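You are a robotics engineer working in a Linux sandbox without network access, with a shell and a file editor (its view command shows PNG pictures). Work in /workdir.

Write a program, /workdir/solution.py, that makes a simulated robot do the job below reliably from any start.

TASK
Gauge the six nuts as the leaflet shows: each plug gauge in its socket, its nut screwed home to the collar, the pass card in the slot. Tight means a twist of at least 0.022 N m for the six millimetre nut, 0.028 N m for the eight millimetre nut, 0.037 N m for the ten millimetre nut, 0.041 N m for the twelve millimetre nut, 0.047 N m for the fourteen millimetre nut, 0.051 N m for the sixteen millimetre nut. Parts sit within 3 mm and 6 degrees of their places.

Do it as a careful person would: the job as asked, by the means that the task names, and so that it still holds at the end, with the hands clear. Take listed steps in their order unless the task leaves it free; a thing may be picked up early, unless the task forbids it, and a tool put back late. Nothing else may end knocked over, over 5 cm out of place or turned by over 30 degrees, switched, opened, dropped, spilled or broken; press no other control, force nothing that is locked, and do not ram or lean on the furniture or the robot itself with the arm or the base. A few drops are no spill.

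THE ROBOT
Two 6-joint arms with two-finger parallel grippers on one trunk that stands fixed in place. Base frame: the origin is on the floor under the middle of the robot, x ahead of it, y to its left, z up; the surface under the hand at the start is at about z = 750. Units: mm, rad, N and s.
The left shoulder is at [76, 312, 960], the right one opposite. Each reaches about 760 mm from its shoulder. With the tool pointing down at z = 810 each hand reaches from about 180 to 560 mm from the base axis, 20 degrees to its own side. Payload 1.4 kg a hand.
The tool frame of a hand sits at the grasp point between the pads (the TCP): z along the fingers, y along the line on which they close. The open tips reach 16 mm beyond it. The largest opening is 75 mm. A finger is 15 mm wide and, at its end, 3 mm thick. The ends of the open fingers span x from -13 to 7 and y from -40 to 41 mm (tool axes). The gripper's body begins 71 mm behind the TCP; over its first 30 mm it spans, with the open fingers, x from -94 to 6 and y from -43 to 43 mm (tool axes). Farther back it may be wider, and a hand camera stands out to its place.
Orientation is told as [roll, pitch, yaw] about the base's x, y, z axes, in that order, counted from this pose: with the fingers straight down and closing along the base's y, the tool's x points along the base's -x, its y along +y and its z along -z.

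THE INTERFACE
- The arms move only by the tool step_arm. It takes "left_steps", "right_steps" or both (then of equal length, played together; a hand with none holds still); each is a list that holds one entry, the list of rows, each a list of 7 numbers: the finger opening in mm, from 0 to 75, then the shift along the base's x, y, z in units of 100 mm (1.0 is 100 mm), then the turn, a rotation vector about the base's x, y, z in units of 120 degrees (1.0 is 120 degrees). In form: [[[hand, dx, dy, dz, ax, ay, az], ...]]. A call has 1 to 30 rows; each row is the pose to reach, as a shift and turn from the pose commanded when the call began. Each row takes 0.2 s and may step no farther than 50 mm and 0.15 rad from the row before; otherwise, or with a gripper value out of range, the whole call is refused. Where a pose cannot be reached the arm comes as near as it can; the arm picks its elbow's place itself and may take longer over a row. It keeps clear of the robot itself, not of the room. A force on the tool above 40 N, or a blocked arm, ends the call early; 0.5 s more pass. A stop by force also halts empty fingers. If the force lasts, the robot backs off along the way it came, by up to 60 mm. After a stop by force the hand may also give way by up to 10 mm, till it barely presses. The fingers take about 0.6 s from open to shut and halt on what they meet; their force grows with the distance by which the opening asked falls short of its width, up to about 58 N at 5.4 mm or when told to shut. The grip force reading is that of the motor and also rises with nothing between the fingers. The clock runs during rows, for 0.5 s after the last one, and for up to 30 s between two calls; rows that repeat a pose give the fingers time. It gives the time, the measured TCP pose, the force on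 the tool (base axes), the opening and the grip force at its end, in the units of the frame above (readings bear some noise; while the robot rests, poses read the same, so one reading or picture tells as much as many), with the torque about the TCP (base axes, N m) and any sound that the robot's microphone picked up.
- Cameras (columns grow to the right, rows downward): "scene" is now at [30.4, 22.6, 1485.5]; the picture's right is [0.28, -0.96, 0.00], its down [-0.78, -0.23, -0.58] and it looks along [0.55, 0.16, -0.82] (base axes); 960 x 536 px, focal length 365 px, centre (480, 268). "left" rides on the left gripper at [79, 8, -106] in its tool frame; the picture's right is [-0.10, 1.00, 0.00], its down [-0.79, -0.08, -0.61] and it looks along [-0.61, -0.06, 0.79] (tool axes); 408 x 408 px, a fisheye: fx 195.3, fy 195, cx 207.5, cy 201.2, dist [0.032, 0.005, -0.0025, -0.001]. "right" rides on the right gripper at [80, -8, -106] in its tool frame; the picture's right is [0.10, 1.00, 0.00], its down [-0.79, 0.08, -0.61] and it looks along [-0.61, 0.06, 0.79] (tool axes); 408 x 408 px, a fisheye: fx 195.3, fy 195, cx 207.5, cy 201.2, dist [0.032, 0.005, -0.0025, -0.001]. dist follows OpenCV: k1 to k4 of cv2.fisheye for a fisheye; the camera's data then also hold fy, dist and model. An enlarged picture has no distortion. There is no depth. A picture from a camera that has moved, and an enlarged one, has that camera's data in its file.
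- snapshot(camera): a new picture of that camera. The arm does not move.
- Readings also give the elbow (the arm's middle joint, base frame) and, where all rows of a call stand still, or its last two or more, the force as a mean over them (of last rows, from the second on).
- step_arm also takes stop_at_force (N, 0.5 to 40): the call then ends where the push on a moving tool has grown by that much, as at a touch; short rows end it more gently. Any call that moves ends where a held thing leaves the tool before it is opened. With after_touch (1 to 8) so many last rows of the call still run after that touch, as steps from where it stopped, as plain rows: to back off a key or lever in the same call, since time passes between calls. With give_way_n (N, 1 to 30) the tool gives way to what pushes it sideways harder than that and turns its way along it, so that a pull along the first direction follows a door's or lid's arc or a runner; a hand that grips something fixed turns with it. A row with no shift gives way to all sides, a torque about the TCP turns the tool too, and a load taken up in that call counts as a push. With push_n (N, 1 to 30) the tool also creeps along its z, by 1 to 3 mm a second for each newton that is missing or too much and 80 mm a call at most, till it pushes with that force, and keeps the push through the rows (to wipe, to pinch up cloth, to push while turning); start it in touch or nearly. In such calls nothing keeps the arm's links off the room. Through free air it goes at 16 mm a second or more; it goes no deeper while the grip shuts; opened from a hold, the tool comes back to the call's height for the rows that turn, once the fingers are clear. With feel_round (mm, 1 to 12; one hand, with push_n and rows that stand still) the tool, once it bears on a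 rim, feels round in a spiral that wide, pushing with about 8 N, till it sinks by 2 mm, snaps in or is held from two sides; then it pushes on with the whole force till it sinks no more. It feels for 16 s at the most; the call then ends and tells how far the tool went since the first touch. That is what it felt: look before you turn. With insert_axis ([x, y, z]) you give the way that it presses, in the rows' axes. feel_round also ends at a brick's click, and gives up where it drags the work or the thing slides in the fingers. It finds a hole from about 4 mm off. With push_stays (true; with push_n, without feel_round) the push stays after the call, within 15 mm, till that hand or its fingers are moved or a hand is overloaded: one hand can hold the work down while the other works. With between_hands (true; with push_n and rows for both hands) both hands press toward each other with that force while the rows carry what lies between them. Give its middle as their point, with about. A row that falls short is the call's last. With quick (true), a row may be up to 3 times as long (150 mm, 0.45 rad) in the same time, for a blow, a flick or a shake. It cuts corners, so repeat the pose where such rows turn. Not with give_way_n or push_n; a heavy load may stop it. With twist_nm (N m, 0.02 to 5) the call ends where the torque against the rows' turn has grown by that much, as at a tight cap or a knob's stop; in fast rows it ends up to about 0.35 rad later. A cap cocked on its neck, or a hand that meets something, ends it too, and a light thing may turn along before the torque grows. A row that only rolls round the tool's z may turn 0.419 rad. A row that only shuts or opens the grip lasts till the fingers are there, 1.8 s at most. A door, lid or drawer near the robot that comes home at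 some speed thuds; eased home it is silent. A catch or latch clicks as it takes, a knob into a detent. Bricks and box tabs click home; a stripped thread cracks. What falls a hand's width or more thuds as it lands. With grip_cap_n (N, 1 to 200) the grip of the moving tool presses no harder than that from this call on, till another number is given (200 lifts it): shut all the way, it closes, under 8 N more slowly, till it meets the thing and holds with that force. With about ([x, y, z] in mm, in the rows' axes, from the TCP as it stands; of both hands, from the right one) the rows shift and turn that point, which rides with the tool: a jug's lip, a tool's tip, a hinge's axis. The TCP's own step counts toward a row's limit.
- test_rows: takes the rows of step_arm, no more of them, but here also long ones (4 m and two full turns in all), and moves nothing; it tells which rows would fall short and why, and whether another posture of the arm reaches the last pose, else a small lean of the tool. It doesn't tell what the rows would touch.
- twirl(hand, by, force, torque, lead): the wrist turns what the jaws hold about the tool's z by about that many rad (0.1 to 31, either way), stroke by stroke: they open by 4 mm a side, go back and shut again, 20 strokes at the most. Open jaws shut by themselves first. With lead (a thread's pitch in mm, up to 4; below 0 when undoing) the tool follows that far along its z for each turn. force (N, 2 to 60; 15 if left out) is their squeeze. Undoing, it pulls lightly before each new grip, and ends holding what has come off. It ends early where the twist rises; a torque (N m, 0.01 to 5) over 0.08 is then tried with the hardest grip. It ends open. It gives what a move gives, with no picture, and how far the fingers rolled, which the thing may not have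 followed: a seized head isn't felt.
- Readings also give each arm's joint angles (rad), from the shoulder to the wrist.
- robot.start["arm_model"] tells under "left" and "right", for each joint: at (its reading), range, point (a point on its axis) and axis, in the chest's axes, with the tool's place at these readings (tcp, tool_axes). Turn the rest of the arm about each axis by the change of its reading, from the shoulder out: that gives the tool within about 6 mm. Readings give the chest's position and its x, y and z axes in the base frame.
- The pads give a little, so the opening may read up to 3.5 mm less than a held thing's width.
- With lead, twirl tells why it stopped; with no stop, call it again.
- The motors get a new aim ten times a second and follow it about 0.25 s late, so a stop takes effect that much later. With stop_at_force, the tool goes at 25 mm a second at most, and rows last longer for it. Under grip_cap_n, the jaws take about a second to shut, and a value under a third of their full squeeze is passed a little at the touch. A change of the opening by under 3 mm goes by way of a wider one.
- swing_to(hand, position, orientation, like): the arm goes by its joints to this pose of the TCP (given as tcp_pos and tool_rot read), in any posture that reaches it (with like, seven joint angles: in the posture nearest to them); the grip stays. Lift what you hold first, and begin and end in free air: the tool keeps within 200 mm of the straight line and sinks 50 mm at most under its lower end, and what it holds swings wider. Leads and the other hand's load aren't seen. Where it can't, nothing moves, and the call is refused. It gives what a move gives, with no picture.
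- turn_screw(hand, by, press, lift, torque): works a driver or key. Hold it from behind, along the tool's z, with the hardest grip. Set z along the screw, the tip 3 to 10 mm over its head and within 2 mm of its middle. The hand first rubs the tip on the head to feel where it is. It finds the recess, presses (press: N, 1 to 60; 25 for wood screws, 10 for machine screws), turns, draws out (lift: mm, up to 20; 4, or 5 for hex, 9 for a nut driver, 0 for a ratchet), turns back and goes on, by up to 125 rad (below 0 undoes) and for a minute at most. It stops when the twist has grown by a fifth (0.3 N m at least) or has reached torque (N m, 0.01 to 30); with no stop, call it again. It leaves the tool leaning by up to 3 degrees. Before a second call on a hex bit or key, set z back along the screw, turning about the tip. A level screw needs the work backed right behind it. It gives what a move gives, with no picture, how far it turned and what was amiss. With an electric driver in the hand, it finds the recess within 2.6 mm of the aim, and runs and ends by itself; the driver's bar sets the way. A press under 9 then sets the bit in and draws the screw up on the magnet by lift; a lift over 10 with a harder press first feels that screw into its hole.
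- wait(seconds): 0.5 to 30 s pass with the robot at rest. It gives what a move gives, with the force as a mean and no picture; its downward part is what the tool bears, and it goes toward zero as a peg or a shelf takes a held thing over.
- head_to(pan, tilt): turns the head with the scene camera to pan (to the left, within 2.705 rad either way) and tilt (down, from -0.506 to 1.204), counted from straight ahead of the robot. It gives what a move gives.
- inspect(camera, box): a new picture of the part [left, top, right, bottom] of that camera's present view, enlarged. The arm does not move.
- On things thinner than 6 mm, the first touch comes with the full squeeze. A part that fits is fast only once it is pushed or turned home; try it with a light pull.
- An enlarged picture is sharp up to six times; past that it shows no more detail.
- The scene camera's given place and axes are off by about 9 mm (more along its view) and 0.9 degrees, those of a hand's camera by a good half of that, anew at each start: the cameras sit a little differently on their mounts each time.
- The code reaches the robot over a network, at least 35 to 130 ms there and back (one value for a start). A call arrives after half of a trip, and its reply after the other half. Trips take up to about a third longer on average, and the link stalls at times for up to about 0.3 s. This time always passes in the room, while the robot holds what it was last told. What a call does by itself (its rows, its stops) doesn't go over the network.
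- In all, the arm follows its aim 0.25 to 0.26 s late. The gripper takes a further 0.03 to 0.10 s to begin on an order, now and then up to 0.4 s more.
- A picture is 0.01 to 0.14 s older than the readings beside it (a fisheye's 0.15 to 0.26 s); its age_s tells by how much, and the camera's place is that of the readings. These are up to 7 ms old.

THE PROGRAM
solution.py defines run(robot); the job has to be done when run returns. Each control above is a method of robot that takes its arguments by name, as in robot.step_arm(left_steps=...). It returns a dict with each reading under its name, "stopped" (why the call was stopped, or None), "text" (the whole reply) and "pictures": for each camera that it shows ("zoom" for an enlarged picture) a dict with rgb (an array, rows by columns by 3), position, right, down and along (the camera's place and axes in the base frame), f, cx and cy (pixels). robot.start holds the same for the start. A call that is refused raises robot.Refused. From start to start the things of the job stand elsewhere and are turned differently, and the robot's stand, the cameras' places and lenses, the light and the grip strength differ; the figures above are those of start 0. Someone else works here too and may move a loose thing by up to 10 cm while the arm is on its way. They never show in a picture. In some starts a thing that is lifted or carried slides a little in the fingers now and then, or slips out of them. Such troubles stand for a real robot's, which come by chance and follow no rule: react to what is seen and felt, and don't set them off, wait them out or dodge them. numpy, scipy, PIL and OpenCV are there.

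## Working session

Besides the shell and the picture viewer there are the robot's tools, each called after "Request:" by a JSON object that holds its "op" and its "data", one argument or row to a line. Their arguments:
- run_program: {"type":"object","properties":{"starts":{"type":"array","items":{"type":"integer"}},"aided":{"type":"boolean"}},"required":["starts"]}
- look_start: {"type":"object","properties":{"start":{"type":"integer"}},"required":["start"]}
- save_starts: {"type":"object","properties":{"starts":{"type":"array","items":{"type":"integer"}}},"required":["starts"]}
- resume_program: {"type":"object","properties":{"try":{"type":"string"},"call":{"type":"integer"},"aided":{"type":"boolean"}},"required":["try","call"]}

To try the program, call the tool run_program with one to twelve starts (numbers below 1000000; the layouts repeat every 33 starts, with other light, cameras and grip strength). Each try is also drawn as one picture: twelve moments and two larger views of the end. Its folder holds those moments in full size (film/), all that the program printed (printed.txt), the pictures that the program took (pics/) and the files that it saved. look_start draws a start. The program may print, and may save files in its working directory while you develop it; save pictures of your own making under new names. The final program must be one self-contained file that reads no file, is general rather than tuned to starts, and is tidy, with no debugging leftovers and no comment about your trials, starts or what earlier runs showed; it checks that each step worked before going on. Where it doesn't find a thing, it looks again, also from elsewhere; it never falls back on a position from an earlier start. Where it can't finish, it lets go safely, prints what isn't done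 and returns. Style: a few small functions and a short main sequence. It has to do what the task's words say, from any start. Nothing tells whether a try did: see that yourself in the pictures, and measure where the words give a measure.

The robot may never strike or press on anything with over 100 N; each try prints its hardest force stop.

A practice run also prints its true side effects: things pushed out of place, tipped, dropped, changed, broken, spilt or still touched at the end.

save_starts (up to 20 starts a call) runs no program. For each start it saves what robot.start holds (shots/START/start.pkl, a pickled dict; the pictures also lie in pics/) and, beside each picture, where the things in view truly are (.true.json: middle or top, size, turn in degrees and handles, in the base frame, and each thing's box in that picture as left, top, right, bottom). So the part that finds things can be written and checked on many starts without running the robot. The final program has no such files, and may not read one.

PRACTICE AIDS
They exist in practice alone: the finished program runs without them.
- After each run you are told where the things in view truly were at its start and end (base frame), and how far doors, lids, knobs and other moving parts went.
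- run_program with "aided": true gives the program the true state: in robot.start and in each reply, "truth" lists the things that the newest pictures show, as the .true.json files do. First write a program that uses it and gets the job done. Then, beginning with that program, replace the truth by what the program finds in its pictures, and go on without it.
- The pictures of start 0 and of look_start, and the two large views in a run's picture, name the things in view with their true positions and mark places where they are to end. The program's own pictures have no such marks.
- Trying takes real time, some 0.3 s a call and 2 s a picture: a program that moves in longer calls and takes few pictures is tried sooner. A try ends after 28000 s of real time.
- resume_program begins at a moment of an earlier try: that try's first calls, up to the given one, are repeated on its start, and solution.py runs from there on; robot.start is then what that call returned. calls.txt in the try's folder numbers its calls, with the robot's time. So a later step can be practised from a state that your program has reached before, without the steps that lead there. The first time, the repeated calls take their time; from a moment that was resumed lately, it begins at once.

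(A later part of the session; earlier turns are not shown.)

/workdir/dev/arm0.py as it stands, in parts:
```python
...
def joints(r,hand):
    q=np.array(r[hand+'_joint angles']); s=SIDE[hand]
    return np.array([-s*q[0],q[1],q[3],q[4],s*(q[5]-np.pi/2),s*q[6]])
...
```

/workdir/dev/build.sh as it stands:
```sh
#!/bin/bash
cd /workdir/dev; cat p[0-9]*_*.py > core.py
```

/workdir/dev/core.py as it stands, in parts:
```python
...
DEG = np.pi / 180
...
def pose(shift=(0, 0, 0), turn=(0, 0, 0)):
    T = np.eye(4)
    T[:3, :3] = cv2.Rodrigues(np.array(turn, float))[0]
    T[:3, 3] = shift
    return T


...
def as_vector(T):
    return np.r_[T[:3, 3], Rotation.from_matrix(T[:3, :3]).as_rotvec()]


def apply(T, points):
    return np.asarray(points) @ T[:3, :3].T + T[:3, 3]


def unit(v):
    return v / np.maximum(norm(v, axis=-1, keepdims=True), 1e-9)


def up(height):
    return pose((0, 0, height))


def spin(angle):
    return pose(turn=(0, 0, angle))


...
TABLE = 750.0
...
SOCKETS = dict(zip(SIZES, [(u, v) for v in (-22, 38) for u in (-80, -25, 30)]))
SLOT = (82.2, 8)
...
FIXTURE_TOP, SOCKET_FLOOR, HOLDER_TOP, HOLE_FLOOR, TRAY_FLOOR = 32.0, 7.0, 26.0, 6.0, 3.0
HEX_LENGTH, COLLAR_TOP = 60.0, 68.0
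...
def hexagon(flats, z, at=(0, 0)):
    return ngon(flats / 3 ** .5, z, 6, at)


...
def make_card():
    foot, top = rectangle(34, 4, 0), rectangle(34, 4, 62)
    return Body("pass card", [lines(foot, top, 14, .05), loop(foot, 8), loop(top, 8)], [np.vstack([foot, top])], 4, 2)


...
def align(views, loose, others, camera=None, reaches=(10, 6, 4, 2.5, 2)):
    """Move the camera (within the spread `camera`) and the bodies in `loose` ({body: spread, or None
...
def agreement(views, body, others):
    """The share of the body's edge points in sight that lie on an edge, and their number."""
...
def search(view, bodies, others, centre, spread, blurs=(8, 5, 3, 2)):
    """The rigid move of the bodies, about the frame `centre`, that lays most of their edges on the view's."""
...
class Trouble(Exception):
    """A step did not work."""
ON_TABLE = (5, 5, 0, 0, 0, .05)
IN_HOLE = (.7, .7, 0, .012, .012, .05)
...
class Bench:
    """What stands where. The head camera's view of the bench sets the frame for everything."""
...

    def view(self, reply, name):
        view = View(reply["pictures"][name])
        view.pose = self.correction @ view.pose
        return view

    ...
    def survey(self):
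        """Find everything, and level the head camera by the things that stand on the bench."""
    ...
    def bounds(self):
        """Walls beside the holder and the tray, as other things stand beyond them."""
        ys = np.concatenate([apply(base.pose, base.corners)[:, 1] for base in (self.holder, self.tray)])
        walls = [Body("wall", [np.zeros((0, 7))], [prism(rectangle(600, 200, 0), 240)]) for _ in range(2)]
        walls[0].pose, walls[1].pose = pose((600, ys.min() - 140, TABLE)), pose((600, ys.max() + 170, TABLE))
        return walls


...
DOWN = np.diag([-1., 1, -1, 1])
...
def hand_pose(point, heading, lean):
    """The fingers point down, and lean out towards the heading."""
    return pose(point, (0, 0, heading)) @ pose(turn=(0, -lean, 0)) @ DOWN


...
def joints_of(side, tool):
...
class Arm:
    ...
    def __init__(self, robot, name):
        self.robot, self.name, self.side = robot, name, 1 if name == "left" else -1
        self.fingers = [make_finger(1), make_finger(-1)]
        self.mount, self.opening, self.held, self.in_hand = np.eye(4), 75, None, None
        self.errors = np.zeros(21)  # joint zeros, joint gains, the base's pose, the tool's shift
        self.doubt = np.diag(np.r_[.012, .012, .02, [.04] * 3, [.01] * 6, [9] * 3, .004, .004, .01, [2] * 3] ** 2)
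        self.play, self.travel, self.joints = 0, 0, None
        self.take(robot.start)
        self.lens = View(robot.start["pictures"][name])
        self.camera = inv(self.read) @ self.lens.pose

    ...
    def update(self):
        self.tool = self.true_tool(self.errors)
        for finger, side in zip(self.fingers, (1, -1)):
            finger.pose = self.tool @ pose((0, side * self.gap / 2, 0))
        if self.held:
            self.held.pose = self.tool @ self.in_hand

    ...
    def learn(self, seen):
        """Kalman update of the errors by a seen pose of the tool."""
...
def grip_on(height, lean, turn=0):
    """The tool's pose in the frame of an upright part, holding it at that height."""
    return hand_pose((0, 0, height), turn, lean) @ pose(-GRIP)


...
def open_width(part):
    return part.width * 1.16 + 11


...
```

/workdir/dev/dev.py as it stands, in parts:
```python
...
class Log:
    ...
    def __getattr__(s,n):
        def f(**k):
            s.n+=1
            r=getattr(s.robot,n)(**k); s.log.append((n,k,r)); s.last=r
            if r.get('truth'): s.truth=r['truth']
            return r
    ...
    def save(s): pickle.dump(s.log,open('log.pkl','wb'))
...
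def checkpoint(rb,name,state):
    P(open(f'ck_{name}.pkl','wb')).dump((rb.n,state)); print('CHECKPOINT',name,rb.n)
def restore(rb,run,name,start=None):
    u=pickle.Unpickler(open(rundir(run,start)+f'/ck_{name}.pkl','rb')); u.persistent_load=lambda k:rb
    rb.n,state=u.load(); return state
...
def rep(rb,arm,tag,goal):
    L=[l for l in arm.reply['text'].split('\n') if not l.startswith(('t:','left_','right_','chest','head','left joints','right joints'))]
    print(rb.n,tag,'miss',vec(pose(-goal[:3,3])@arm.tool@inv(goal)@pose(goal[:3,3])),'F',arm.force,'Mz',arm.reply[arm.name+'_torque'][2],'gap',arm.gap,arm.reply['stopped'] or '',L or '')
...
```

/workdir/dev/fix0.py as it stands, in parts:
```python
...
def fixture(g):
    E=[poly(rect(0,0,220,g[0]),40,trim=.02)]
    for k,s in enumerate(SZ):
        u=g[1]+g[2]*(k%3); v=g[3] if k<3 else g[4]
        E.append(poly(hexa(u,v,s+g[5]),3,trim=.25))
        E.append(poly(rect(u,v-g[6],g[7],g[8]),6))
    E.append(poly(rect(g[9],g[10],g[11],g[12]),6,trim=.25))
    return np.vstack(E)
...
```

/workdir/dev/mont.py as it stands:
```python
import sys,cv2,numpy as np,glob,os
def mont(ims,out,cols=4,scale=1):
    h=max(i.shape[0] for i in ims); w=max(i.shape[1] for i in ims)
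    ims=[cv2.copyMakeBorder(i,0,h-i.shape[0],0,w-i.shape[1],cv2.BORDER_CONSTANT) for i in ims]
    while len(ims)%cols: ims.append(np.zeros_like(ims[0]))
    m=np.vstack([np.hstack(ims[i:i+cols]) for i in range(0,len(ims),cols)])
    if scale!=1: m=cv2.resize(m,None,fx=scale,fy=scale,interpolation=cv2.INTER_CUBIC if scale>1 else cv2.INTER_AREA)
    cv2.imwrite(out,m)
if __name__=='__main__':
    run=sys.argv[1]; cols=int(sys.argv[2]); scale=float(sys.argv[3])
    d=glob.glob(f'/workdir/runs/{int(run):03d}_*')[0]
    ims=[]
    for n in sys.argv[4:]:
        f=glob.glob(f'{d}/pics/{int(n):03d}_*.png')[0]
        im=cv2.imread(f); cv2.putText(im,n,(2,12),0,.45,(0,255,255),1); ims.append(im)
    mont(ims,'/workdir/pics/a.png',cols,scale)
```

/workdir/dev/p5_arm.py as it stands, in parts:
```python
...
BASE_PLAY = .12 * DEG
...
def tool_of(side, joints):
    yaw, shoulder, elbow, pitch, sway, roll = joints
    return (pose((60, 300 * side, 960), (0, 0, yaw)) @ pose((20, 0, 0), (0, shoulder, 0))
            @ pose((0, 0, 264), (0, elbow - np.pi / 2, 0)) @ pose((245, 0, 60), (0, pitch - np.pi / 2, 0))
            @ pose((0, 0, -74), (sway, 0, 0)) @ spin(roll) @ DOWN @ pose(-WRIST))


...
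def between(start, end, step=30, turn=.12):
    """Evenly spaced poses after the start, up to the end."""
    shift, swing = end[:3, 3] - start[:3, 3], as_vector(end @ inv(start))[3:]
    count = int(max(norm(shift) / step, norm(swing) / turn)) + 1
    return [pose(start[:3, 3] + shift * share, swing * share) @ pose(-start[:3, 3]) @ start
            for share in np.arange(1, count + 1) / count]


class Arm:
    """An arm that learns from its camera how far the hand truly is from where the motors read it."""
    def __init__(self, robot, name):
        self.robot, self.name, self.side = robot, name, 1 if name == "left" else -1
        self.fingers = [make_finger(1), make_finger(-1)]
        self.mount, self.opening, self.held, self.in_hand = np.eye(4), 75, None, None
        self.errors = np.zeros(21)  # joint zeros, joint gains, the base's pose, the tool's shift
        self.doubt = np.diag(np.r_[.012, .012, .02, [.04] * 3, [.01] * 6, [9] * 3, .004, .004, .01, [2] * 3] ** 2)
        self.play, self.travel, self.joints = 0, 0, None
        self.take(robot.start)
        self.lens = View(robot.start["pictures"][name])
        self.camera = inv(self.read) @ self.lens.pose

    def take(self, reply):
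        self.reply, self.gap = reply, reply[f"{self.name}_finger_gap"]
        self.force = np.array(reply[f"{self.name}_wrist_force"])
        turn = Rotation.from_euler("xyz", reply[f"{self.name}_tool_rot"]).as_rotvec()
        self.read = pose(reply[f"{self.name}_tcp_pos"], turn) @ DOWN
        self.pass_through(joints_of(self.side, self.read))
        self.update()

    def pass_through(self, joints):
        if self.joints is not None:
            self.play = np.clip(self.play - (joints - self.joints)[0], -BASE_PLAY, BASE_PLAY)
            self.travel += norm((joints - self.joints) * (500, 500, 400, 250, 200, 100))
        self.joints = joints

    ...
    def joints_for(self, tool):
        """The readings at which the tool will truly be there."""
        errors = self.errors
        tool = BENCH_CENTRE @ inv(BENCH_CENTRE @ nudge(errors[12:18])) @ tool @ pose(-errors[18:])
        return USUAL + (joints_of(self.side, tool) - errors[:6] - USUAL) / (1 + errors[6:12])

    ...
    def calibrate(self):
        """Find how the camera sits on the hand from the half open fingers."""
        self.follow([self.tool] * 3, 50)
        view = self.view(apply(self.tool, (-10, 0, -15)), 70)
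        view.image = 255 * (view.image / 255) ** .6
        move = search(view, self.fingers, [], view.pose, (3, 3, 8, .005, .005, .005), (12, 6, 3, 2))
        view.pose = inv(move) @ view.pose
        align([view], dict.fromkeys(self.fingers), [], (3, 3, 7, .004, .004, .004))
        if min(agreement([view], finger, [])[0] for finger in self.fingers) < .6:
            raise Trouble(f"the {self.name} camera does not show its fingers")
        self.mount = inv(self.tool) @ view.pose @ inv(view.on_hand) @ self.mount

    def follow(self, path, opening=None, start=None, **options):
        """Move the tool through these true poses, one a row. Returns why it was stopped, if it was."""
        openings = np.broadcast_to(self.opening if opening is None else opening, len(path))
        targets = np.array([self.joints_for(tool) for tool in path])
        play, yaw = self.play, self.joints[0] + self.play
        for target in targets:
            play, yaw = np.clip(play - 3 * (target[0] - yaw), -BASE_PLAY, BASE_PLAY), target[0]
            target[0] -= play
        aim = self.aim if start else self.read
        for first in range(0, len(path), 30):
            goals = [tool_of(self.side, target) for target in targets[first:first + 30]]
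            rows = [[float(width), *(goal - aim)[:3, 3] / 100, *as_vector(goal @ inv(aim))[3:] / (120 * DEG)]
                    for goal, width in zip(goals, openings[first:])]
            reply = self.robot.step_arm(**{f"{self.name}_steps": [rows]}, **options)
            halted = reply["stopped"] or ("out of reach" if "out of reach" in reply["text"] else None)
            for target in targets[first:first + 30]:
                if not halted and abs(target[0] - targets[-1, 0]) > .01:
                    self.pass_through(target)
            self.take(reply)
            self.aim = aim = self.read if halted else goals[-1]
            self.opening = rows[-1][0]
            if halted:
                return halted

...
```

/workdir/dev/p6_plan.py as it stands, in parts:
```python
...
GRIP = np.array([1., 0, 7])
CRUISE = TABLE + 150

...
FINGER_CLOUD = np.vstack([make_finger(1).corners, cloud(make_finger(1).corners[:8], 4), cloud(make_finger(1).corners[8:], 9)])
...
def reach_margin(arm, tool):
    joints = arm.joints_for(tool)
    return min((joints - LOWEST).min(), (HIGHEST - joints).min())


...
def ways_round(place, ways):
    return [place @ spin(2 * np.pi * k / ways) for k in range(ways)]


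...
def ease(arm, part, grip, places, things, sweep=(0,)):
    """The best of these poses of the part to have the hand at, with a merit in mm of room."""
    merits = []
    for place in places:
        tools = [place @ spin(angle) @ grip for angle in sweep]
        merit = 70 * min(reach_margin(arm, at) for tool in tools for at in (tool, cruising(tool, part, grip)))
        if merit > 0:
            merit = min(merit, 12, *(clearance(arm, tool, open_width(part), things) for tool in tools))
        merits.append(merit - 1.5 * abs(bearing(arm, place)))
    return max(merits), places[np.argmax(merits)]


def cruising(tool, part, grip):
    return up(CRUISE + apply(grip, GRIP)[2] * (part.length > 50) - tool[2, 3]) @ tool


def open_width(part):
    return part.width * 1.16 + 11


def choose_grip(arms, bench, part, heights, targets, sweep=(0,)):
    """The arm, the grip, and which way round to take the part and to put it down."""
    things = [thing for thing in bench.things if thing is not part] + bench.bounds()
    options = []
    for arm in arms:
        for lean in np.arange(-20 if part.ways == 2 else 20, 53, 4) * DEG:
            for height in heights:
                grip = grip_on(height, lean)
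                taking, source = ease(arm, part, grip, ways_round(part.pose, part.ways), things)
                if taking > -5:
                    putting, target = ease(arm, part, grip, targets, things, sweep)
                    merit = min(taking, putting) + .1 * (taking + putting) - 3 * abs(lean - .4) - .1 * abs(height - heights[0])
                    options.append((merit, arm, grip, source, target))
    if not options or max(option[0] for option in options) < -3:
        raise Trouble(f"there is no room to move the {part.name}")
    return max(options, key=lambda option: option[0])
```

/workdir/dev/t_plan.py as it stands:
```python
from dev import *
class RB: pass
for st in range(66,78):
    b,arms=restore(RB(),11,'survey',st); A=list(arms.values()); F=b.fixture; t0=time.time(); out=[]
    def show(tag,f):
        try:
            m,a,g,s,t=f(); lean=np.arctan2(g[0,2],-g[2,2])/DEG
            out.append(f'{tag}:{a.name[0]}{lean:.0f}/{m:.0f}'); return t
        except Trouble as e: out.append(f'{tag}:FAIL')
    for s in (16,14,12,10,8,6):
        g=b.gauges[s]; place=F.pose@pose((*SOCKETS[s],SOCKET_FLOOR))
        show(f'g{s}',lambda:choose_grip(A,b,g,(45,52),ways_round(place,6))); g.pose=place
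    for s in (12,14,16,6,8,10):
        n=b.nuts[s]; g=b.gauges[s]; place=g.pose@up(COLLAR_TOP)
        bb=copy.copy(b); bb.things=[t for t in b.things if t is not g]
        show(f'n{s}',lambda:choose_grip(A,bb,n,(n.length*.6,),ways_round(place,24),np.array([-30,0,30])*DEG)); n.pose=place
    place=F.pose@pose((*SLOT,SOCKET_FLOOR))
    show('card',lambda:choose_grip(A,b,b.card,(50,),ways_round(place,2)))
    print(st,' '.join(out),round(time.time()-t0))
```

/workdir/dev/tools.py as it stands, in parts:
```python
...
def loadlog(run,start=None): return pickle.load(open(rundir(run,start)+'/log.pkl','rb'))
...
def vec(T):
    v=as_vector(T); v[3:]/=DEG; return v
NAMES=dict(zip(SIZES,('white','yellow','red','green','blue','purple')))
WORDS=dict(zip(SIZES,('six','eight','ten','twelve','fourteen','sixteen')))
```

```bash
cd /workdir/dev; cat fric0.py; cat > fric1.py <<'E'
from tools import *
np.set_printoptions(precision=1,suppress=True,linewidth=220)
def rd(r,h): return pose(r[h+'_tcp_pos'],Rotation.from_euler('xyz',r[h+'_tool_rot']).as_rotvec())@DOWN
def go(logs,h):
    side=1 if h=='left' else -1
    cmd=rd(logs[0][2],h); prev=joints_of(side,cmd); pc=prev
    for i,(n,k,r) in enumerate(logs):
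        if n=='step_arm' and h+'_steps' in k:
            row=np.array(k[h+'_steps'][0][-1]); c=pose(turn=row[4:]*120*DEG)@cmd; c[:3,3]=cmd[:3,3]+row[1:4]*100; cmd=c
            q=joints_of(side,rd(r,h)); qc=joints_of(side,cmd)
            print('%3d %2d'%(i,len(k[h+'_steps'][0])),'dcmd',' '.join('%6.0f'%x for x in (qc-pc)*1000),'| moved',' '.join('%6.0f'%x for x in (q-prev)*1000),'| lag',' '.join('%5.1f'%x for x in (qc-q)*1000),'|',(cmd-rd(r,h))[:3,3])
            prev=q; pc=qc
L=loadlog(7); go(L,'left')
E
python3 fric1.py
```

```text
import sys; sys.path.insert(0,'/workdir/dev')
from tools import *
def rd(r,h): return pose(r[h+'_tcp_pos'],Rotation.from_euler('xyz',r[h+'_tool_rot']).as_rotvec())@DOWN
def track(log,h):
    side=1 if h=='left' else -1
    cmd=rd(log[0][2],h); out=[]
    for i,(n,k,r) in enumerate(log):
        if n=='step_arm' and h+'_steps' in k:
            path=[]
            for row in k[h+'_steps'][0]:
                T=pose(turn=np.array(row[4:])*120*DEG)@cmd; T[:3,3]=cmd[:3,3]+np.array(row[1:4])*100; path.append(joints_of(side,T))
            out.append((i,joints_of(side,cmd),np.array(path),joints_of(side,rd(r,h)),r)); cmd=T
    return out
if __name__=='__main__':
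  for run,st,h in ((7,0,'left'),(6,38,'right')):
    print(run,st,h)
    for i,q0,path,q,r in track(loadlog(run,st),h):
        p=np.vstack([q0,path]); k=max(0,len(p)-5)
        print(i,len(path),'move',((p[-1]-p[k])*1000).round(0),'lag',((q-path[-1])*1000).round(1),r[h+'_wrist_force'])
  1  4 dcmd    179   -155     52    112     -9   -179 | moved    179   -163     61    102     -4   -177 | lag  -0.1   7.9  -9.3   9.2  -4.8  -2.8 | [ 0.7 -0.3  0.6]
  2  3 dcmd     -0     -0      0      0      0      0 | moved     -0      6     -3      8     -1      1 | lag   0.4   1.8  -6.1   0.8  -3.6  -3.3 | [1.2 0.7 0.9]
 12 15 dcmd   -941    156    314  -1038    -22    770 | moved   -942    154    299  -1027    -19    772 | lag   1.3   4.2   8.4 -10.1  -6.2  -5.1 | [-0.7 -0.2 -3.2]
 14  4 dcmd     32    211     -6   -142    -49    -48 | moved     33    214      2   -146    -55    -53 | lag  -0.5   2.0   1.0  -5.2  -0.5   0.6 | [ 0.5 -0.4 -0.6]
 15  2 dcmd     -6     -5     -5      4      5      6 | moved     -4      0    -10      2      0      2 | lag  -2.5  -2.9   6.0  -3.3   4.7   4.4 | [-1.2 -0.3 -0.4]
 16  2 dcmd     -2     -5      5      2      5      4 | moved     -3     -2      8     -2     13      7 | lag  -1.3  -6.1   3.2   0.8  -3.6   1.1 | [-0.8 -1.1  1.2]
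 17  2 dcmd      5     -3     -3      4     -8     -3 | moved      4     -1     -1     10    -10     -0 | lag  -0.1  -8.7   1.8  -4.9  -1.5  -2.1 | [ 1.5 -0.3  3. ]
 18  2 dcmd      2     -3     -1     -6      2     -3 | moved      4     -5     -1     -6     -0     -2 | lag  -2.0  -6.6   1.1  -4.9   0.7  -3.4 | [ 1.4 -0.7  2.4]
 19  2 dcmd     -6      2     -1      0      2     -1 | moved     -3      1     -0      0     -3     -5 | lag  -5.3  -5.2   0.8  -5.0   5.4  -0.3 | [ 1.3 -1.3  2. ]
 21  2 dcmd     -2      6     -4      0      3      3 | moved     -2     -1     -4      1      1      2 | lag  -6.0   1.0   0.5  -6.0   8.2   0.9 | [ 1.  -1.1 -0.1]
 22  2 dcmd     -1      6     -0     -1      3      1 | moved     -2      4     -0     -4      7     -1 | lag  -4.4   3.0   0.5  -2.6   3.9   3.6 | [-0.1 -1.2 -1.1]
 23  2 dcmd      6      2      0      3     -4      3 | moved      1      2     -0      3      1      7 | lag   0.3   2.9   1.0  -2.4  -1.7  -0.5 | [-0.2 -0.1 -1.1]
 24  3 dcmd      5    101     59   -160     -6     -4 | moved      4    102     61   -163     -7     -3 | lag   1.3   2.2  -0.1   0.2  -0.4  -1.3 | [-0.3  0.5 -0.8]
 25  2 dcmd      1     -1     -0      2      1     -1 | moved      2     -1      0      2      0     -0 | lag   0.3   1.6  -0.7   1.0   0.9  -2.1 | [-0.2  0.4 -0.5]
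 27  2 dcmd     -7      2     -2      1      4      1 | moved     -2      1     -1      0     -2      1 | lag  -5.1   3.1  -1.9   2.0   6.7  -1.8 | [-0.3 -0.7 -0.8]
 28  4 dcmd     -0     -0      0      0      0      0 | moved     -4      1     -1      2      6     -2 | lag  -1.1   1.8  -0.7   0.4   0.6   0.1 | [-0.2 -0.3 -0.5]
 29  4 dcmd     -1   -195   -166    360     -1      2 | moved     -2   -177   -160    367     -0      3 | lag   0.1 -15.5  -6.4  -7.3   0.4  -1.5 | [ 5.  -0.4  8. ]
 31 11 dcmd   -468    741  -1182    427     57     94 | moved   -462    725  -1188    439     54     94 | lag  -5.4   0.7  -0.5 -18.8   3.3  -1.5 | [ 2.4 -4.4  1.2]
 33  4 dcmd    -10     27    191   -218     -5      1 | moved    -13     30    189   -219     -1     -1 | lag  -2.9  -2.7   1.9 -18.1  -0.7   0.5 | [ 2.3 -3.7  2.3]
 34  2 dcmd      6     -4      3      0     -4      2 | moved      4      1     13     -4     -7      0 | lag  -0.3  -7.1  -7.8 -13.2   2.4   2.4 | [ 5.2 -3.2  7.4]
 35  2 dcmd      3     -4    -10      5      3      2 | moved      0      1    -26     12      7      4 | lag   2.2 -11.9   7.4 -19.7  -1.0   0.0 | [ 3.9 -1.3  5.7]
 36  2 dcmd      3     -5     16     -7     -4     -2 | moved      3     -8     32    -18     -7     -1 | lag   1.6  -9.7  -9.1  -8.5   2.1  -1.3 | [ 5.5 -2.   8.9]
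 37  2 dcmd     -2      3    -17     11      3     -1 | moved     -0      4    -21     12      4      0 | lag  -0.6 -10.9  -5.3  -9.3   1.0  -2.9 | [ 4.1 -2.7  8.4]
 38  2 dcmd     -2     -2      4     -1     -1     -2 | moved     -3     -1      1      0      1      1 | lag  -0.0 -11.2  -1.9 -10.5  -0.6  -5.4 | [ 3.6 -2.2  7.6]
 40  2 dcmd     -0      2     -0      0     -2      1 | moved     -1     -2      3      1     -6     -7 | lag   0.0  -7.5  -5.0 -11.0   4.0   2.9 | [ 4.3 -2.2  6.6]
 41  2 dcmd     -1      4     -3     -0      5      8 | moved      1      6    -15      9      2      7 | lag  -1.2 -10.2   7.0 -19.9   6.8   3.9 | [ 3.4 -1.9  4.8]
 42  2 dcmd     -1     -3     12     -9      3      1 | moved      0     -4     14    -10     -0     -0 | lag  -1.8  -9.4   4.7 -19.1   9.5   4.9 | [ 3.8 -2.1  5. ]
 43  2 dcmd     -1      1     -2      1      3      1 | moved     -1     -2     15    -14      6      4 | lag  -1.7  -6.2 -12.7  -4.6   6.0   1.8 | [ 4.4 -3.   7.9]
 44  2 dcmd     -0      3    -18     15     -4     -3 | moved     -0      2    -31     25      0      0 | lag  -1.8  -4.8   0.6 -15.0   2.0  -1.4 | [ 2.9 -2.7  3.6]
 45  2 dcmd     -0      1     14    -11     -4     -3 | moved      1     -0     16    -17     -4     -7 | lag  -2.7  -3.6  -1.8  -8.6   1.8   2.1 | [ 1.7 -2.7  3.2]
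 47  2 dcmd      0      1     -1      6     -1      5 | moved     -1     -0      0      3     -0      2 | lag  -1.4  -2.6  -3.0  -5.7   1.3   5.1 | [ 1.6 -2.   2.8]
 48  2 dcmd      1      1     -1      3     -1      3 | moved      1     -0      3      1     -1      6 | lag  -1.4  -1.4  -7.3  -3.7   1.8   2.4 | [ 2.2 -2.2  3.4]
 49  2 dcmd      1      1     -4      2      0     -3 | moved      1      1     -1      1      0      1 | lag  -1.9  -1.2 -10.8  -2.5   1.8  -1.1 | [ 2.7 -2.7  4.4]
 50  2 dcmd      1      0     -4      1      0     -4 | moved      1      1     -4      5     -2     -8 | lag  -2.0  -2.4 -10.5  -6.0   3.5   3.8 | [ 3.4 -3.1  5.2]
 51  2 dcmd      1     -1      0     -3      2      5 | moved     -1      0     -2      0      3      6 | lag   0.1  -3.7  -7.7  -9.7   2.3   3.1 | [ 4.2 -2.4  5.3]
 54  4 dcmd     -0      6     12    -18      0      1 | moved      0      8      2     -8     -0     -0 | lag  -0.5  -5.1   1.9 -19.5   2.5   4.0 | [ 3.8 -2.6  3.7]
 55  4 dcmd     -0      6     12    -19      0      0 | moved     -1      5     10    -18      1      2 | lag   0.4  -3.5   4.0 -20.2   1.5   2.3 | [ 3.5 -1.9  2.2]
 56  4 dcmd     -2      7     11    -18      0      0 | moved     -1      7      9    -18     -1      2 | lag  -0.3  -3.7   6.8 -20.6   2.6   0.8 | [ 2.9 -1.7  1.4]
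 57  4 dcmd      1      7     11    -18      0      0 | moved      1      7     17    -24     -1     -1 | lag  -0.2  -2.9   0.1 -14.6   3.2   1.9 | [ 3.3 -1.8  2.7]
 58  4 dcmd      1      4      5     -9      0      0 | moved      1      5     -2     -3      1      1 | lag   0.1  -4.2   7.5 -20.7   2.6   0.7 | [ 2.9 -1.4  1.5]
 59  4 dcmd      0      4      5     -9      0      0 | moved     -1      3      6     -9     -0     -1 | lag   1.7  -3.5   6.6 -20.5   3.0   1.3 | [ 3.6 -0.7  1.4]
 60  4 dcmd     -2      4      5     -9      0      0 | moved      1      4     10    -13     -0     -1 | lag  -0.8  -3.1   1.5 -15.7   3.4   2.2 | [ 3.1 -2.   2.4]
 61  4 dcmd      1      4      4     -9      0      0 | moved     -0      1      3     -8      0      0 | lag   0.4   0.5   2.4 -16.2   3.1   1.9 | [ 2.8 -1.1  0.2]
 63  4 dcmd      0     -0      0     -0      0      0 | moved      0     -2      6    -12      2     -0 | lag   0.1   2.1  -3.3  -4.3   1.0   2.3 | [ 1.4 -0.8  0.2]
 65  4 dcmd      5    -59   -140    213     -4     -2 | moved      4    -51   -143    210     -1     -2 | lag   1.5  -6.0  -0.3  -1.8  -1.4   1.8 | [ 1.2 -0.1  3.5]
```

```bash
cd /workdir/dev; python3 - <<'E'
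import re
s=open('p5_arm.py').read()
i=s.index('    def follow(self')
s=s[:i]+'''    def follow(self, path, opening=None, **options):
        """Move the tool through these true poses, one a row."""
        openings = np.broadcast_to(self.opening if opening is None else opening, len(path))
        targets = np.array([self.joints_for(tool) for tool in path])
        play, yaw = self.play, self.joints[0] + self.play
        for target in targets:
            play, yaw = np.clip(play - 3 * (target[0] - yaw), -BASE_PLAY, BASE_PLAY), target[0]
            target[0] -= play
        for first in range(0, len(path), 30):
            aims = [tool_of(self.side, target + self.trim) for target in targets[first:first + 30]]
            rows = [[float(width), *(aim - self.aim)[:3, 3] / 100, *as_vector(aim @ inv(self.aim))[3:] / (120 * DEG)]
                    for aim, width in zip(aims, openings[first:])]
            reply = self.robot.step_arm(**{f"{self.name}_steps": [rows]}, **options)
            for target in targets[first:first + 30]:
                if abs(target[0] - targets[-1, 0]) > .01:
                    self.pass_through(target)
            self.take(reply)
            self.aim, self.opening = aims[-1], rows[-1][0]
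            if reply["stopped"] or "out of reach" in reply["text"]:
                self.aim, self.trim = self.read, np.zeros(6)
                raise Trouble(f"the {self.name} arm fell short ({reply['stopped'] or 'out of reach'})")

    def go(self, *goals, opening=None):
        path = [self.tool]
        for goal in goals:
            path += between(path[-1], goal)
        self.follow(path[1:] + path[-1:], opening)

    def grip(self, opening, force=20):
        self.take(self.robot.step_arm(**{f"{self.name}_steps": [[[opening] + [0] * 6] * 3]}, grip_cap_n=force))
        self.opening = opening

    def steer(self, goal, share=.8):
        """Offset the next commands by a share of what the soft joints miss the goal by."""
        self.trim = np.clip(self.trim + share * (self.joints_for(goal) - self.joints), -.04, .04)

    def settle(self, goal, within):
        """Go there and correct for sag and friction."""
        for _ in range(7):
            self.go(goal)
            if norm(as_vector(inv(goal) @ self.tool) * (1, 1, 1, 60, 60, 60)) < within:
                break
            self.steer(goal)
'''
s=s.replace('''        self.take(robot.start)
''','''        self.take(robot.start)
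        self.aim, self.trim = self.read, np.zeros(6)
''')
s=s.replace('''        self.follow([self.tool] * 3, 50)
''','''        self.grip(50)
''')
open('p5_arm.py','w').write(s)

s=open('p6_plan.py').read()
s=s.replace('CRUISE = TABLE + 150','CRUISE = TABLE + 145')
s=s.replace('for at in (tool, cruising(tool, part, grip)))','for at in (tool, up(40) @ tool))')
i=s.index('def cruising'); j=s.index('def open_width')
s=s[:i]+'''def aloft(arm, tool):
    """A pose within reach above this one, at which the hand and its load pass over everything."""
    load = apply(arm.in_hand, arm.held.corners) if arm.held else FINGER_CLOUD
    outward = apply(spin(arm.joints_for(tool)[0]), (0, -1, 0))
    for lean in np.arange(0, .8, .05):
        raised = pose(tool[:3, 3], lean * outward) @ pose(-tool[:3, 3]) @ tool
        raised = up(CRUISE - apply(raised, load)[:, 2].min()) @ raised
        if reach_margin(arm, raised) > .08:
            break
    return raised


'''+s[j:]
s=s.replace('choose_grip(arms, bench, part, heights, targets, sweep=(0,))','choose_grip(arms, bench, part, heights, targets, sweep=(0,), mate=None)')
s=s.replace('if thing is not part] + bench.bounds()','if thing not in (part, mate)] + bench.bounds()')
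open('p6_plan.py','w').write(s)
E
./build.sh; sed -i 's/(n.length\*.6,)/(max(n.length*.6,15),)/' t_plan.py; python3 t_plan.py
```

```text
66 g16:l28/13 g14:l24/14 g12:l24/13 g10:l24/13 g8:l24/13 g6:l24/14 n12:r40/12 n14:r32/13 n16:r24/13 n6:r28/5 n8:r24/6 n10:r20/9 card:r32/12 3
67 g16:r24/13 g14:r20/13 g12:r24/14 g10:r24/13 g8:r24/13 g6:r24/13 n12:r24/13 n14:r24/14 n16:r24/14 n6:r24/2 n8:r20/5 n10:r20/9 card:r28/12 4
68 g16:l40/8 g14:l32/12 g12:l24/12 g10:l32/13 g8:l24/13 g6:l24/13 n12:r24/13 n14:r20/7 n16:r24/14 n6:r20/5 n8:r20/6 n10:r20/3 card:r28/12 3
69 g16:r36/11 g14:l32/13 g12:l24/13 g10:r28/13 g8:r24/13 g6:l24/13 n12:r20/12 n14:r24/14 n16:r24/14 n6:r20/6 n8:r20/6 n10:r24/5 card:r28/12 4
70 g16:l28/12 g14:l24/12 g12:l24/12 g10:l24/13 g8:l24/13 g6:l24/13 n12:r24/10 n14:r36/13 n16:r24/13 n6:r24/5 n8:r20/6 n10:r20/7 card:r28/12 4
71 g16:r36/11 g14:l36/13 g12:l32/13 g10:r32/13 g8:r24/13 g6:l24/13 n12:r44/8 n14:r36/13 n16:r32/12 n6:r28/5 n8:r20/6 n10:r20/9 card:r28/12 3
72 g16:r40/12 g14:r32/12 g12:r52/11 g10:r28/13 g8:r24/13 g6:l32/13 n12:r40/3 n14:r28/13 n16:r24/14 n6:r20/4 n8:r20/6 n10:r20/9 card:r28/12 3
73 g16:r44/11 g14:l28/13 g12:l24/12 g10:l24/13 g8:l24/13 g6:l24/13 n12:l44/6 n14:r28/13 n16:r24/13 n6:r24/2 n8:r20/5 n10:r20/9 card:r28/12 3
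74 g16:r40/9 g14:l40/13 g12:l32/13 g10:r32/13 g8:r24/14 g6:l24/13 n12:r36/7 n14:r32/11 n16:r28/13 n6:r24/6 n8:r20/6 n10:r20/7 card:r28/12 3
75 g16:l36/11 g14:l32/13 g12:l28/13 g10:l24/13 g8:l24/13 g6:l24/13 n12:l32/8 n14:r44/12 n16:r36/8 n6:r40/5 n8:r32/5 n10:r24/9 card:FAIL 2
76 g16:r28/13 g14:r24/13 g12:r40/11 g10:r24/13 g8:r24/13 g6:r24/13 n12:r32/12 n14:r28/13 n16:r24/13 n6:r28/-2 n8:r20/6 n10:r20/9 card:r28/12 3
77 g16:r40/12 g14:l32/12 g12:l28/13 g10:l32/13 g8:l24/13 g6:l24/13 n12:r24/13 n14:r24/14 n16:r24/14 n6:r20/2 n8:r24/5 n10:r20/9 card:r28/12 4
```

```bash
cd /workdir/dev; cat > t_lay.py <<'E'
from dev import *
class RB: pass
for st in range(66,78):
    b,arms=restore(RB(),11,'survey',st); F=b.fixture.pose
    f=lambda T:vec(T)[[0,1,5]].round(0)
    print(st,'fix',f(F),'holder',f(b.holder.pose),(b.holder.pose-F)[:2,3].round(0),'tray',f(b.tray.pose),(b.tray.pose-F)[:2,3].round(0))
E
python3 t_lay.py
```

```text
66 fix [487.   1. -90.] holder [425. 206. -70.] [-63. 205.] tray [ 483. -278.   92.] [  -4. -279.]
67 fix [ 496. -144.  -91.] holder [396.  29. -76.] [-100.  173.] tray [ 408. -414.  115.] [ -88. -270.]
68 fix [ 482. -102.  -90.] holder [474. 136. -87.] [ -8. 238.] tray [ 367. -342.  103.] [-115. -240.]
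69 fix [ 439. -140.  -90.] holder [435. 132. -76.] [ -4. 272.] tray [ 371. -417.  -77.] [ -68. -277.]
70 fix [434. -74. -90.] holder [446. 182. -91.] [ 12. 256.] tray [ 390. -336.  -98.] [ -44. -262.]
71 fix [537. -56. -90.] holder [462. 124. -68.] [-75. 180.] tray [ 511. -306.   80.] [ -25. -249.]
72 fix [ 543. -150.  -91.] holder [ 485.   77. -102.] [-57. 227.] tray [ 509. -417. -127.] [ -33. -267.]
73 fix [499. -38. -90.] holder [407. 154. -87.] [-92. 192.] tray [ 467. -277.   86.] [ -33. -239.]
74 fix [536. -85. -90.] holder [454. 138. -74.] [-82. 223.] tray [ 480. -338.   81.] [ -56. -253.]
75 fix [544.   8. -90.] holder [ 544.  222. -120.] [  0. 215.] tray [ 485. -222. -100.] [ -59. -230.]
76 fix [ 537. -151.  -90.] holder [ 443.   67. -105.] [-94. 218.] tray [ 529. -395.   79.] [  -9. -244.]
77 fix [ 484. -109.  -90.] holder [ 419.  154. -101.] [-65. 262.] tray [ 479. -389.  124.] [  -5. -280.]
```

```bash
cd /workdir/dev; sed -i 's/np.arange(-20 if part.ways == 2 else 20, 53, 4)/np.arange(-20 if part.ways == 2 else 20, 70, 4)/' p6_plan.py; ./build.sh; cat > t_mc.py <<'E'
from dev import *
class RB: pass
R=np.random.default_rng(1); U=R.uniform; fails={}
for it in range(100):
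    b,arms=restore(RB(),11,'survey',66+it%12); A=list(arms.values()); F=b.fixture
    c=np.array([U(430,550),U(-155,15),750]); F.pose=pose(c,(0,0,-np.pi/2))
    H=pose(c+(U(-110,15),U(175,280),0),(0,0,(-90+U(-35,35))*DEG)); mv=H@inv(b.holder.pose); b.holder.pose=H
    for p in b.in_holder: p.pose=mv@p.pose
    T=pose(c+(U(-115,5),U(-285,-225),0),(0,0,(90+U(-35,35))*DEG)); mv=T@inv(b.tray.pose); b.tray.pose=T
    for p in b.on_tray: p.pose=mv@p.pose
    def show(tag,f,p):
        try:
            m,a,g,s,t=f(); lean=np.arctan2(g[0,2],-g[2,2])/DEG
            if lean>54 or m<0: print(it,tag,a.name,round(lean),round(m),c[:2].round(),p.pose[:2,3].round())
        except Trouble as e: print(it,tag,'FAIL',c[:2].round(),p.pose[:2,3].round())
    for s in (16,14,12,10,8,6):
        g=b.gauges[s]; place=F.pose@pose((*SOCKETS[s],SOCKET_FLOOR))
        if s>10: show(f'g{s}',lambda:choose_grip(A,b,g,(45,52),ways_round(place,6)),g)
        g.pose=place
    for s in (12,14,16,6,8,10):
        n=b.nuts[s]; g=b.gauges[s]; place=g.pose@up(COLLAR_TOP)
        if s in (12,6): show(f'n{s}',lambda:choose_grip(A,b,n,(max(n.length*.6,15),),ways_round(place,24),np.array([-30,0,30])*DEG,g),n)
        n.pose=place
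    place=F.pose@pose((*SLOT,SOCKET_FLOOR))
    show('card',lambda:choose_grip(A,b,b.card,(50,),ways_round(place,2)),b.card)
E
time python3 t_mc.py
```

```text
10 n6 right 24 -2 [ 509. -113.] [ 400. -400.]
22 n6 right 28 -1 [432. -71.] [ 409. -377.]
29 card FAIL [484.   8.] [413. 249.]
34 n6 right 24 -3 [471.  -6.] [ 425. -336.]
45 card FAIL [ 530. -146.] [452.  74.]
46 n6 right 28 -2 [483. -48.] [ 424. -350.]
52 card FAIL [549. -32.] [468. 131.]
54 card FAIL [487. -19.] [383. 179.]
58 n6 right 68 -2 [462. -34.] [ 438. -322.]
58 card right 48 -3 [462. -34.] [393. 201.]
59 card FAIL [505. -19.] [434. 213.]
67 n6 right 44 -1 [546.  14.] [ 467. -263.]
67 card right 64 4 [546.  14.] [371. 234.]
70 n6 right 28 -1 [ 439. -143.] [ 360. -444.]
73 card FAIL [506.  12.] [415. 236.]
82 n6 right 24 -3 [458. -11.] [ 439. -291.]
94 n6 right 28 -2 [463. -42.] [ 403. -323.]
98 g16 right 56 9 [526. -76.] [478. 225.]
real	3m5.363s
user	3m5.410s
sys	0m0.124s
```

```bash
cd /workdir/dev; cat > p7_work.py <<'E'
# ---------------------------------------------------------------- seeing from the hand

IN_HAND = (1, .5, 1, .02, .03, .02)
IN_SOCKET = (.5, .5, 1, .012, .012, .05)


def refit(views, part, spread, others):
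    """Fit the part to the views, seeking more widely if it is not where it was. Returns how well it fits."""
    before, trials = part.pose, []
    for widen in (0, 3):
        if widen:
            part.pose = before
            part.pose = search(views[0], [part], others, before @ up(part.length / 2), np.multiply(spread, widen)) @ before
        align(views[-1:], {part: np.multiply(spread, 1 + widen)}, others)
        trials.append((agreement(views[-1:], part, others)[0], part.pose))
        if trials[0][0] > .7:
            break
    quality, part.pose = max(trials, key=lambda trial: trial[0])
    return quality


def sight(arm, bench, base, point):
    """Correct the arm by two pictures of the base around the point, and return them."""
    views = [arm.view(point - (0, 0, 45), 105), arm.view(point, 55)]
    anchors = [thing for thing in bench.group(base) if thing.pose is not None]
    others, trials = bench.things + arm.fingers, []
    for spread in (0, 1):
        move = search(views[0], anchors, others, views[0].pose, (8, 8, 8, .04, .04, .04)) if spread else np.eye(4)
        for view in views:
            view.pose = inv(move) @ arm.tool @ view.on_hand
        align(views, dict.fromkeys(anchors), others, (6, 6, 6, .04, .04, .04))
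        trials.append((agreement(views, base, others)[0], views[0].pose @ inv(views[0].on_hand)))
        for view in views:
            view.pose = arm.tool @ view.on_hand
        if trials[0][0] > .88:
            break
    quality, seen = max(trials, key=lambda trial: trial[0])
    jump = norm(as_vector(inv(arm.tool) @ seen) * (1, 1, 1, 200, 200, 200))
    if quality < .6 or (jump > 15 and base is not bench.fixture):
        raise Trouble(f"the {base.name} is not where it was")
    arm.learn(seen)
    for view in views:
        view.pose = seen @ view.on_hand
    if arm.held:
        arm.held.pose = seen @ arm.in_hand
        if refit(views, arm.held, IN_HAND, others) < .4:
            raise Trouble(f"the {arm.held.name} is not in the hand")
        arm.in_hand = inv(seen) @ arm.held.pose
    for view in views:
        view.pose = arm.tool @ view.on_hand
    arm.update()
    return views


# ---------------------------------------------------------------- moving things

def gateway(arm):
    return hand_pose((300, 300 * arm.side, 1000), 0, .3)


def travel(arm, goal, opening=None):
    """Pass over everything to a place above the goal."""
    arm.go(gateway(arm) if arm.parked else aloft(arm, arm.tool), aloft(arm, goal), opening=opening)
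    arm.parked = False
    arm.check_load()


def park(*arms):
    for arm in arms:
        if not arm.parked:
            arm.go(aloft(arm, arm.tool), gateway(arm), hand_pose((190, 480 * arm.side, 1000), 0, 0))
            arm.parked = True


def rise(arm, height):
    """Go straight up, in steps that are steered."""
    start = arm.tool
    for step in np.linspace(0, height, int(height / 12) + 2)[1:]:
        arm.go(up(step) @ start)
        arm.steer(up(arm.tool[2, 3] - start[2, 3]) @ start, .5)


def lower(arm, goal, clear, press=12):
    """Go straight down to the goal, steering while more than `clear` above it, or till the arm's spring
    is pressed in by `press` mm. Returns how far above the goal the tool has stopped."""
    aim = height = arm.tool[2, 3] - goal[2, 3]
    while height > .5 and height - aim < press:
        if height > clear:
            arm.steer(up(height) @ goal)
        step = 2 if abs(height - clear) < 6 else 4
        arm.follow([up(aim - step * share) @ goal for share in (.5, 1)])
        aim, height = aim - step, arm.tool[2, 3] - goal[2, 3]
    return height


def pick(arm, bench, part, grip, source):
    base, way_round = bench.base_of(part), inv(part.pose) @ source
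    travel(arm, source @ grip, open_width(part))
    for height in (None, 40):
        if height:
            arm.settle(up(height) @ part.pose @ way_round @ grip, 2)
        views = sight(arm, bench, base, apply(part.pose, (0, 0, .6 * part.length)))
        if refit(views, part, bench.play(part), bench.things + arm.fingers) < .5:
            raise Trouble(f"the {part.name} is not where it was")
    goal = part.pose @ way_round @ grip
    arm.go(up(12) @ goal)
    arm.steer(up(12) @ goal)
    arm.settle(goal, 1.2)
    arm.grip(0, 25)
    if abs(arm.gap - part.width) > 1.5:
        raise Trouble(f"the {part.name} was not gripped squarely")
    part.pose = part.pose @ way_round
    bench.take(part)
    arm.hold(part)
    rise(arm, 35 if base is bench.holder else 15)


def release(arm):
    """Let the spring of the arm relax, then open the hand."""
    part, arm.held = arm.held, None
    arm.follow([arm.tool] * 2)
    arm.grip(open_width(part))


def insert(arm, bench, place):
    """Lower the held gauge or card into its socket or slot."""
    part, depth = arm.held, FIXTURE_TOP - SOCKET_FLOOR
    point = apply(place, (0, 0, depth + 25))
    travel(arm, place @ inv(arm.in_hand))
    sight(arm, bench, bench.fixture, apply(part.pose, (0, 0, 20)))
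    for _ in range(4):
        arm.settle(up(depth + 6) @ place @ inv(arm.in_hand), 2)
        sight(arm, bench, bench.fixture, point)
        arm.settle(up(depth + 4) @ place @ inv(arm.in_hand), 1)
        if lower(arm, place @ inv(arm.in_hand), depth + 1) < 3:
            break
        rise(arm, up(depth + 6)[2, 3] + place[2, 3] - part.pose[2, 3])
    else:
        raise Trouble(f"the {part.name} does not go in")
    release(arm)
    part.pose = place
    rise(arm, 30)
    views = sight(arm, bench, bench.fixture, point)
    quality = refit(views, part, IN_SOCKET, bench.things + arm.fingers)
    if quality < .5 or norm(as_vector(inv(place) @ part.pose) * (1, 1, 1, 30, 30, 10)) > 3:
        raise Trouble(f"the {part.name} is not seated")


E
python3 - <<'E'
s=open('/workdir/dev/p5_arm.py').read()
s=s.replace('''    def steer(self''','''    def hold(self, part):
        """The jaws have centred the part between them and turned its faces to theirs."""
        self.held, self.in_hand = part, inv(self.tool) @ part.pose
        self.in_hand[1, 3] = 0
        self.in_hand = pose(turn=np.cross(self.in_hand[:3, 1], (0, 1, 0))) @ self.in_hand

    def check_load(self):
        if self.held and self.gap < self.held.width - 2:
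            raise Trouble(f"the {self.held.name} has slipped out")

    def steer(self''')
s=s.replace("self.play, self.travel, self.joints = 0, 0, None","self.play, self.travel, self.joints, self.parked = 0, 0, None, True")
open('/workdir/dev/p5_arm.py','w').write(s)
s=open('/workdir/dev/p4_survey.py').read()
s=s.replace('''    def view(self, reply''','''    def group(self, base):
        """The base and the parts that stand still on it."""
        return [base, *{self.holder: self.in_holder, self.tray: self.on_tray}.get(base, ())]

    def base_of(self, part):
        return self.holder if part in self.in_holder else self.tray if part in self.on_tray else self.fixture

    def play(self, part):
        return IN_HOLE if part in self.in_holder else ON_TABLE

    def take(self, part):
        self.in_holder.pop(part, None)
        self.on_tray = [nut for nut in self.on_tray if nut is not part]

    def view(self, reply''')
open('/workdir/dev/p4_survey.py','w').write(s)
E
python3 -c "
import numpy as np
from core import *
print(grip_on(45,.5).round(2)); print(hexagon(10,0).round(1))"
```

```text
[[-0.88  0.    0.48 -2.48]
 [ 0.    1.    0.    0.  ]
 [-0.48  0.   -0.88 51.62]
 [ 0.    0.    0.    1.  ]]
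[[ 5.8  0.   0. ]
 [ 2.9  5.   0. ]
 [-2.9  5.   0. ]
 [-5.8  0.   0. ]
 [-2.9 -5.   0. ]
 [ 2.9 -5.   0. ]]
```

```bash
cd /workdir/dev; python3 - <<'E'
s=open('/workdir/dev/p5_arm.py').read()
s=s.replace('''        self.in_hand[1, 3] = 0
        self.in_hand = pose(turn=np.cross(self.in_hand[:3, 1], (0, 1, 0))) @ self.in_hand
''','''        self.in_hand = pose(turn=np.cross(self.in_hand[:3, 1], (0, 1, 0))) @ self.in_hand
        self.in_hand[1, 3] = 0
''')
open('/workdir/dev/p5_arm.py','w').write(s)
E
cat > p9_main.py <<'E'
# ---------------------------------------------------------------- the job

def set_up(robot):
    """Clear the head's view, find the things, and let each arm find itself over the fixture."""
    bench, arms = Bench(robot), [Arm(robot, "left"), Arm(robot, "right")]
    for arm in arms:
        arm.go(resting(arm))
        arm.calibrate()
    robot.head_to(pan=-.12, tilt=1.0)
    bench.survey()
    middle = apply(bench.fixture.pose, (0, 0, FIXTURE_TOP))
    for arm in arms:
        toward = middle - (60, 300 * arm.side, middle[2])
        travel(arm, hand_pose(middle - 90 * unit(toward), np.arctan2(toward[1], toward[0]), .35))
        sight(arm, bench, bench.fixture, middle + (0, 0, 30))
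        park(arm)
    return bench, arms


def fetch(arms, bench, part, heights, targets, **room):
    """Pick the part up with the arm that suits it. Returns that arm and the best of the targets."""
    _, arm, grip, source, target = choose_grip(arms, bench, part, heights, targets, **room)
    park(*(other for other in arms if other is not arm))
    pick(arm, bench, part, grip, source)
    return arm, target


def place_gauge(arms, bench, size):
    socket = bench.fixture.pose @ pose((*SOCKETS[size], SOCKET_FLOOR))
    arm, target = fetch(arms, bench, bench.gauges[size], (46, 52), ways_round(socket, 6))
    insert(arm, bench, target)


def place_card(arms, bench):
    slot = bench.fixture.pose @ pose((*SLOT, SOCKET_FLOOR))
    arm, target = fetch(arms, bench, bench.card, (50,), ways_round(slot, 2))
    insert(arm, bench, target)
E
python3 - <<'E'
s=open('/workdir/dev/p7_work.py').read()
s=s.replace('''def gateway(arm):''','''def resting(arm):
    return hand_pose((190, 480 * arm.side, 1000), 0, 0)


def gateway(arm):''').replace("gateway(arm), hand_pose((190, 480 * arm.side, 1000), 0, 0))","gateway(arm), resting(arm))")
s=s.replace("rise(arm, up(depth + 6)[2, 3] + place[2, 3] - part.pose[2, 3])","rise(arm, depth + 6 + (place - part.pose)[2, 3])")
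open('/workdir/dev/p7_work.py','w').write(s)
E
cat > hooks.py <<'E'
"""Development logging: wraps functions of core."""
from dev import *
import traceback, functools
DBG=open('dbg.txt','w'); RB=[None]; PICS=[True]
def say(*a):
    print(RB[0].n,*a,file=DBG,flush=True)
def f1(v): return '['+' '.join('%.1f'%x for x in v)+']'
def miss(a,goal):
    v=as_vector(a.tool@inv(goal)); return f1(np.r_[(a.tool-goal)[:3,3],v[3:]/DEG])
def tname(part):
    n=part.name
    if 'gauge' in n: return NAMES[int(n[1:].split()[0])]+' plug'
    if 'nut' in n: return WORDS[int(n[1:].split()[0])]+' milli'
    return 'pass card' if 'card' in n else n
def tru(part):
    for t in getattr(RB[0],'truth',[]):
        if t['name'].startswith(tname(part)) or (' ' not in part.name or 'card' in part.name) and tname(part) in t['name']: return f"true {t['centre']} yaw {t['yaw']} tilt {t.get('tilt')}"
    return ''
def hook(owner,name):
    def deco(f):
        orig=getattr(owner,name)
        @functools.wraps(orig)
        def g(*a,**k): return f(orig,*a,**k)
        setattr(owner,name,g)
    return deco
@hook(core,'sight')
def _(o,arm,bench,base,point,*a,**k):
    before=arm.tool; ih=arm.in_hand
    try: V=o(arm,bench,base,point,*a,**k)
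    except Trouble as e: say('  sight FAILED',e); raise
    others=bench.things+arm.fingers
    say('  sight',arm.name[0],base.name,f1(vec(inv(before)@arm.tool)),'q%.2f'%agreement(V,base,others)[0],*(['inhand',f1(vec(inv(ih)@arm.in_hand))] if arm.held else []))
    if PICS[0]:
        for i,v in enumerate(V): show(RB[0],v,[t for t in bench.things if t.pose is not None]+arm.fingers,others,'ab'[i])
    return V
@hook(core,'refit')
def _(o,views,part,spread,others,*a,**k):
    before=part.pose; q=o(views,part,spread,others,*a,**k)
    say('    refit',part.name,'q%.2f'%q,f1(vec(inv(before)@part.pose)),'at',f1(apply(part.pose,(0,0,part.length/2))),tru(part)); return q
@hook(core.Arm,'settle')
def _(o,arm,goal,within,*a,**k):
    n=RB[0].n; r=o(arm,goal,within,*a,**k); say('  settle',RB[0].n-n,miss(arm,goal),'trim',f1(arm.trim*1e3)); return r
@hook(core.Arm,'grip')
def _(o,arm,*a,**k):
    b=arm.tool; o(arm,*a,**k); say('  grip',a,'gap',arm.gap,miss(arm,b))
@hook(core.Arm,'take')
def _(o,arm,reply):
    o(arm,reply)
    L=[l for l in reply['text'].split('\n') if not l.startswith(('t:','left_','right_','chest','head','left joints','right joints'))] if reply is not RB[0].start else []
    if L or reply.get('stopped'): say('  TEXT',reply.get('stopped'),L)
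@hook(core,'rise')
def _(o,arm,h,*a,**k):
    g=up(h)@arm.tool; o(arm,h,*a,**k); say('  rise',round(h),miss(arm,g),'gap',arm.gap)
@hook(core,'lower')
def _(o,arm,goal,*a,**k):
    n=RB[0].n; r=o(arm,goal,*a,**k); say('  lower',RB[0].n-n,miss(arm,goal),'lag',f1((arm.aim-arm.read)[:3,3])); return r
@hook(core,'choose_grip')
def _(o,arms,bench,part,*a,**k):
    r=o(arms,bench,part,*a,**k); g=r[2]
    say('PLAN',part.name,r[1].name,'lean %.0f merit %.0f'%(np.arctan2(g[0,2],-g[2,2])/DEG,r[0]),'t',r[1].reply['t']); return r
def session(main):
    def run(robot):
        rb=RB[0]=Log(robot); t0=time.time()
        try: main(rb)
        except Exception as e: say(traceback.format_exc()); print('EXC',rb.n,repr(e))
        finally: rb.save(); print('calls',rb.n,'real',round(time.time()-t0))
    return run
E
python3 - <<'E'
s=open('/workdir/dev/dev.py').read()
s=s.replace("s.log.append((n,k,r)); s.last=r","s.log.append((n,k,{a:b for a,b in r.items() if a!='pictures' or n in('inspect','snapshot')})); s.last=r")
s=s.replace("; print('CHECKPOINT',name,rb.n)","; print('CK',name,rb.n,end='; ')")
open('/workdir/dev/dev.py','w').write(s)
E
./build.sh; df -h /workdir | tail -1; du -sh /workdir/runs; cat > ../solution.py <<'E'
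import sys; sys.path.insert(0,'/workdir/dev')
from hooks import *
@session
def run(rb):
    bench,arms=core.set_up(rb); checkpoint(rb,'setup',(bench,arms))
    for size in (16,14,12,10,8,6):
        core.place_gauge(arms,bench,size); checkpoint(rb,f'g{size}',(bench,arms))
E
```

```text
/dev/vda        252G  2.4G   79G   3% /
959M	/workdir/runs
```

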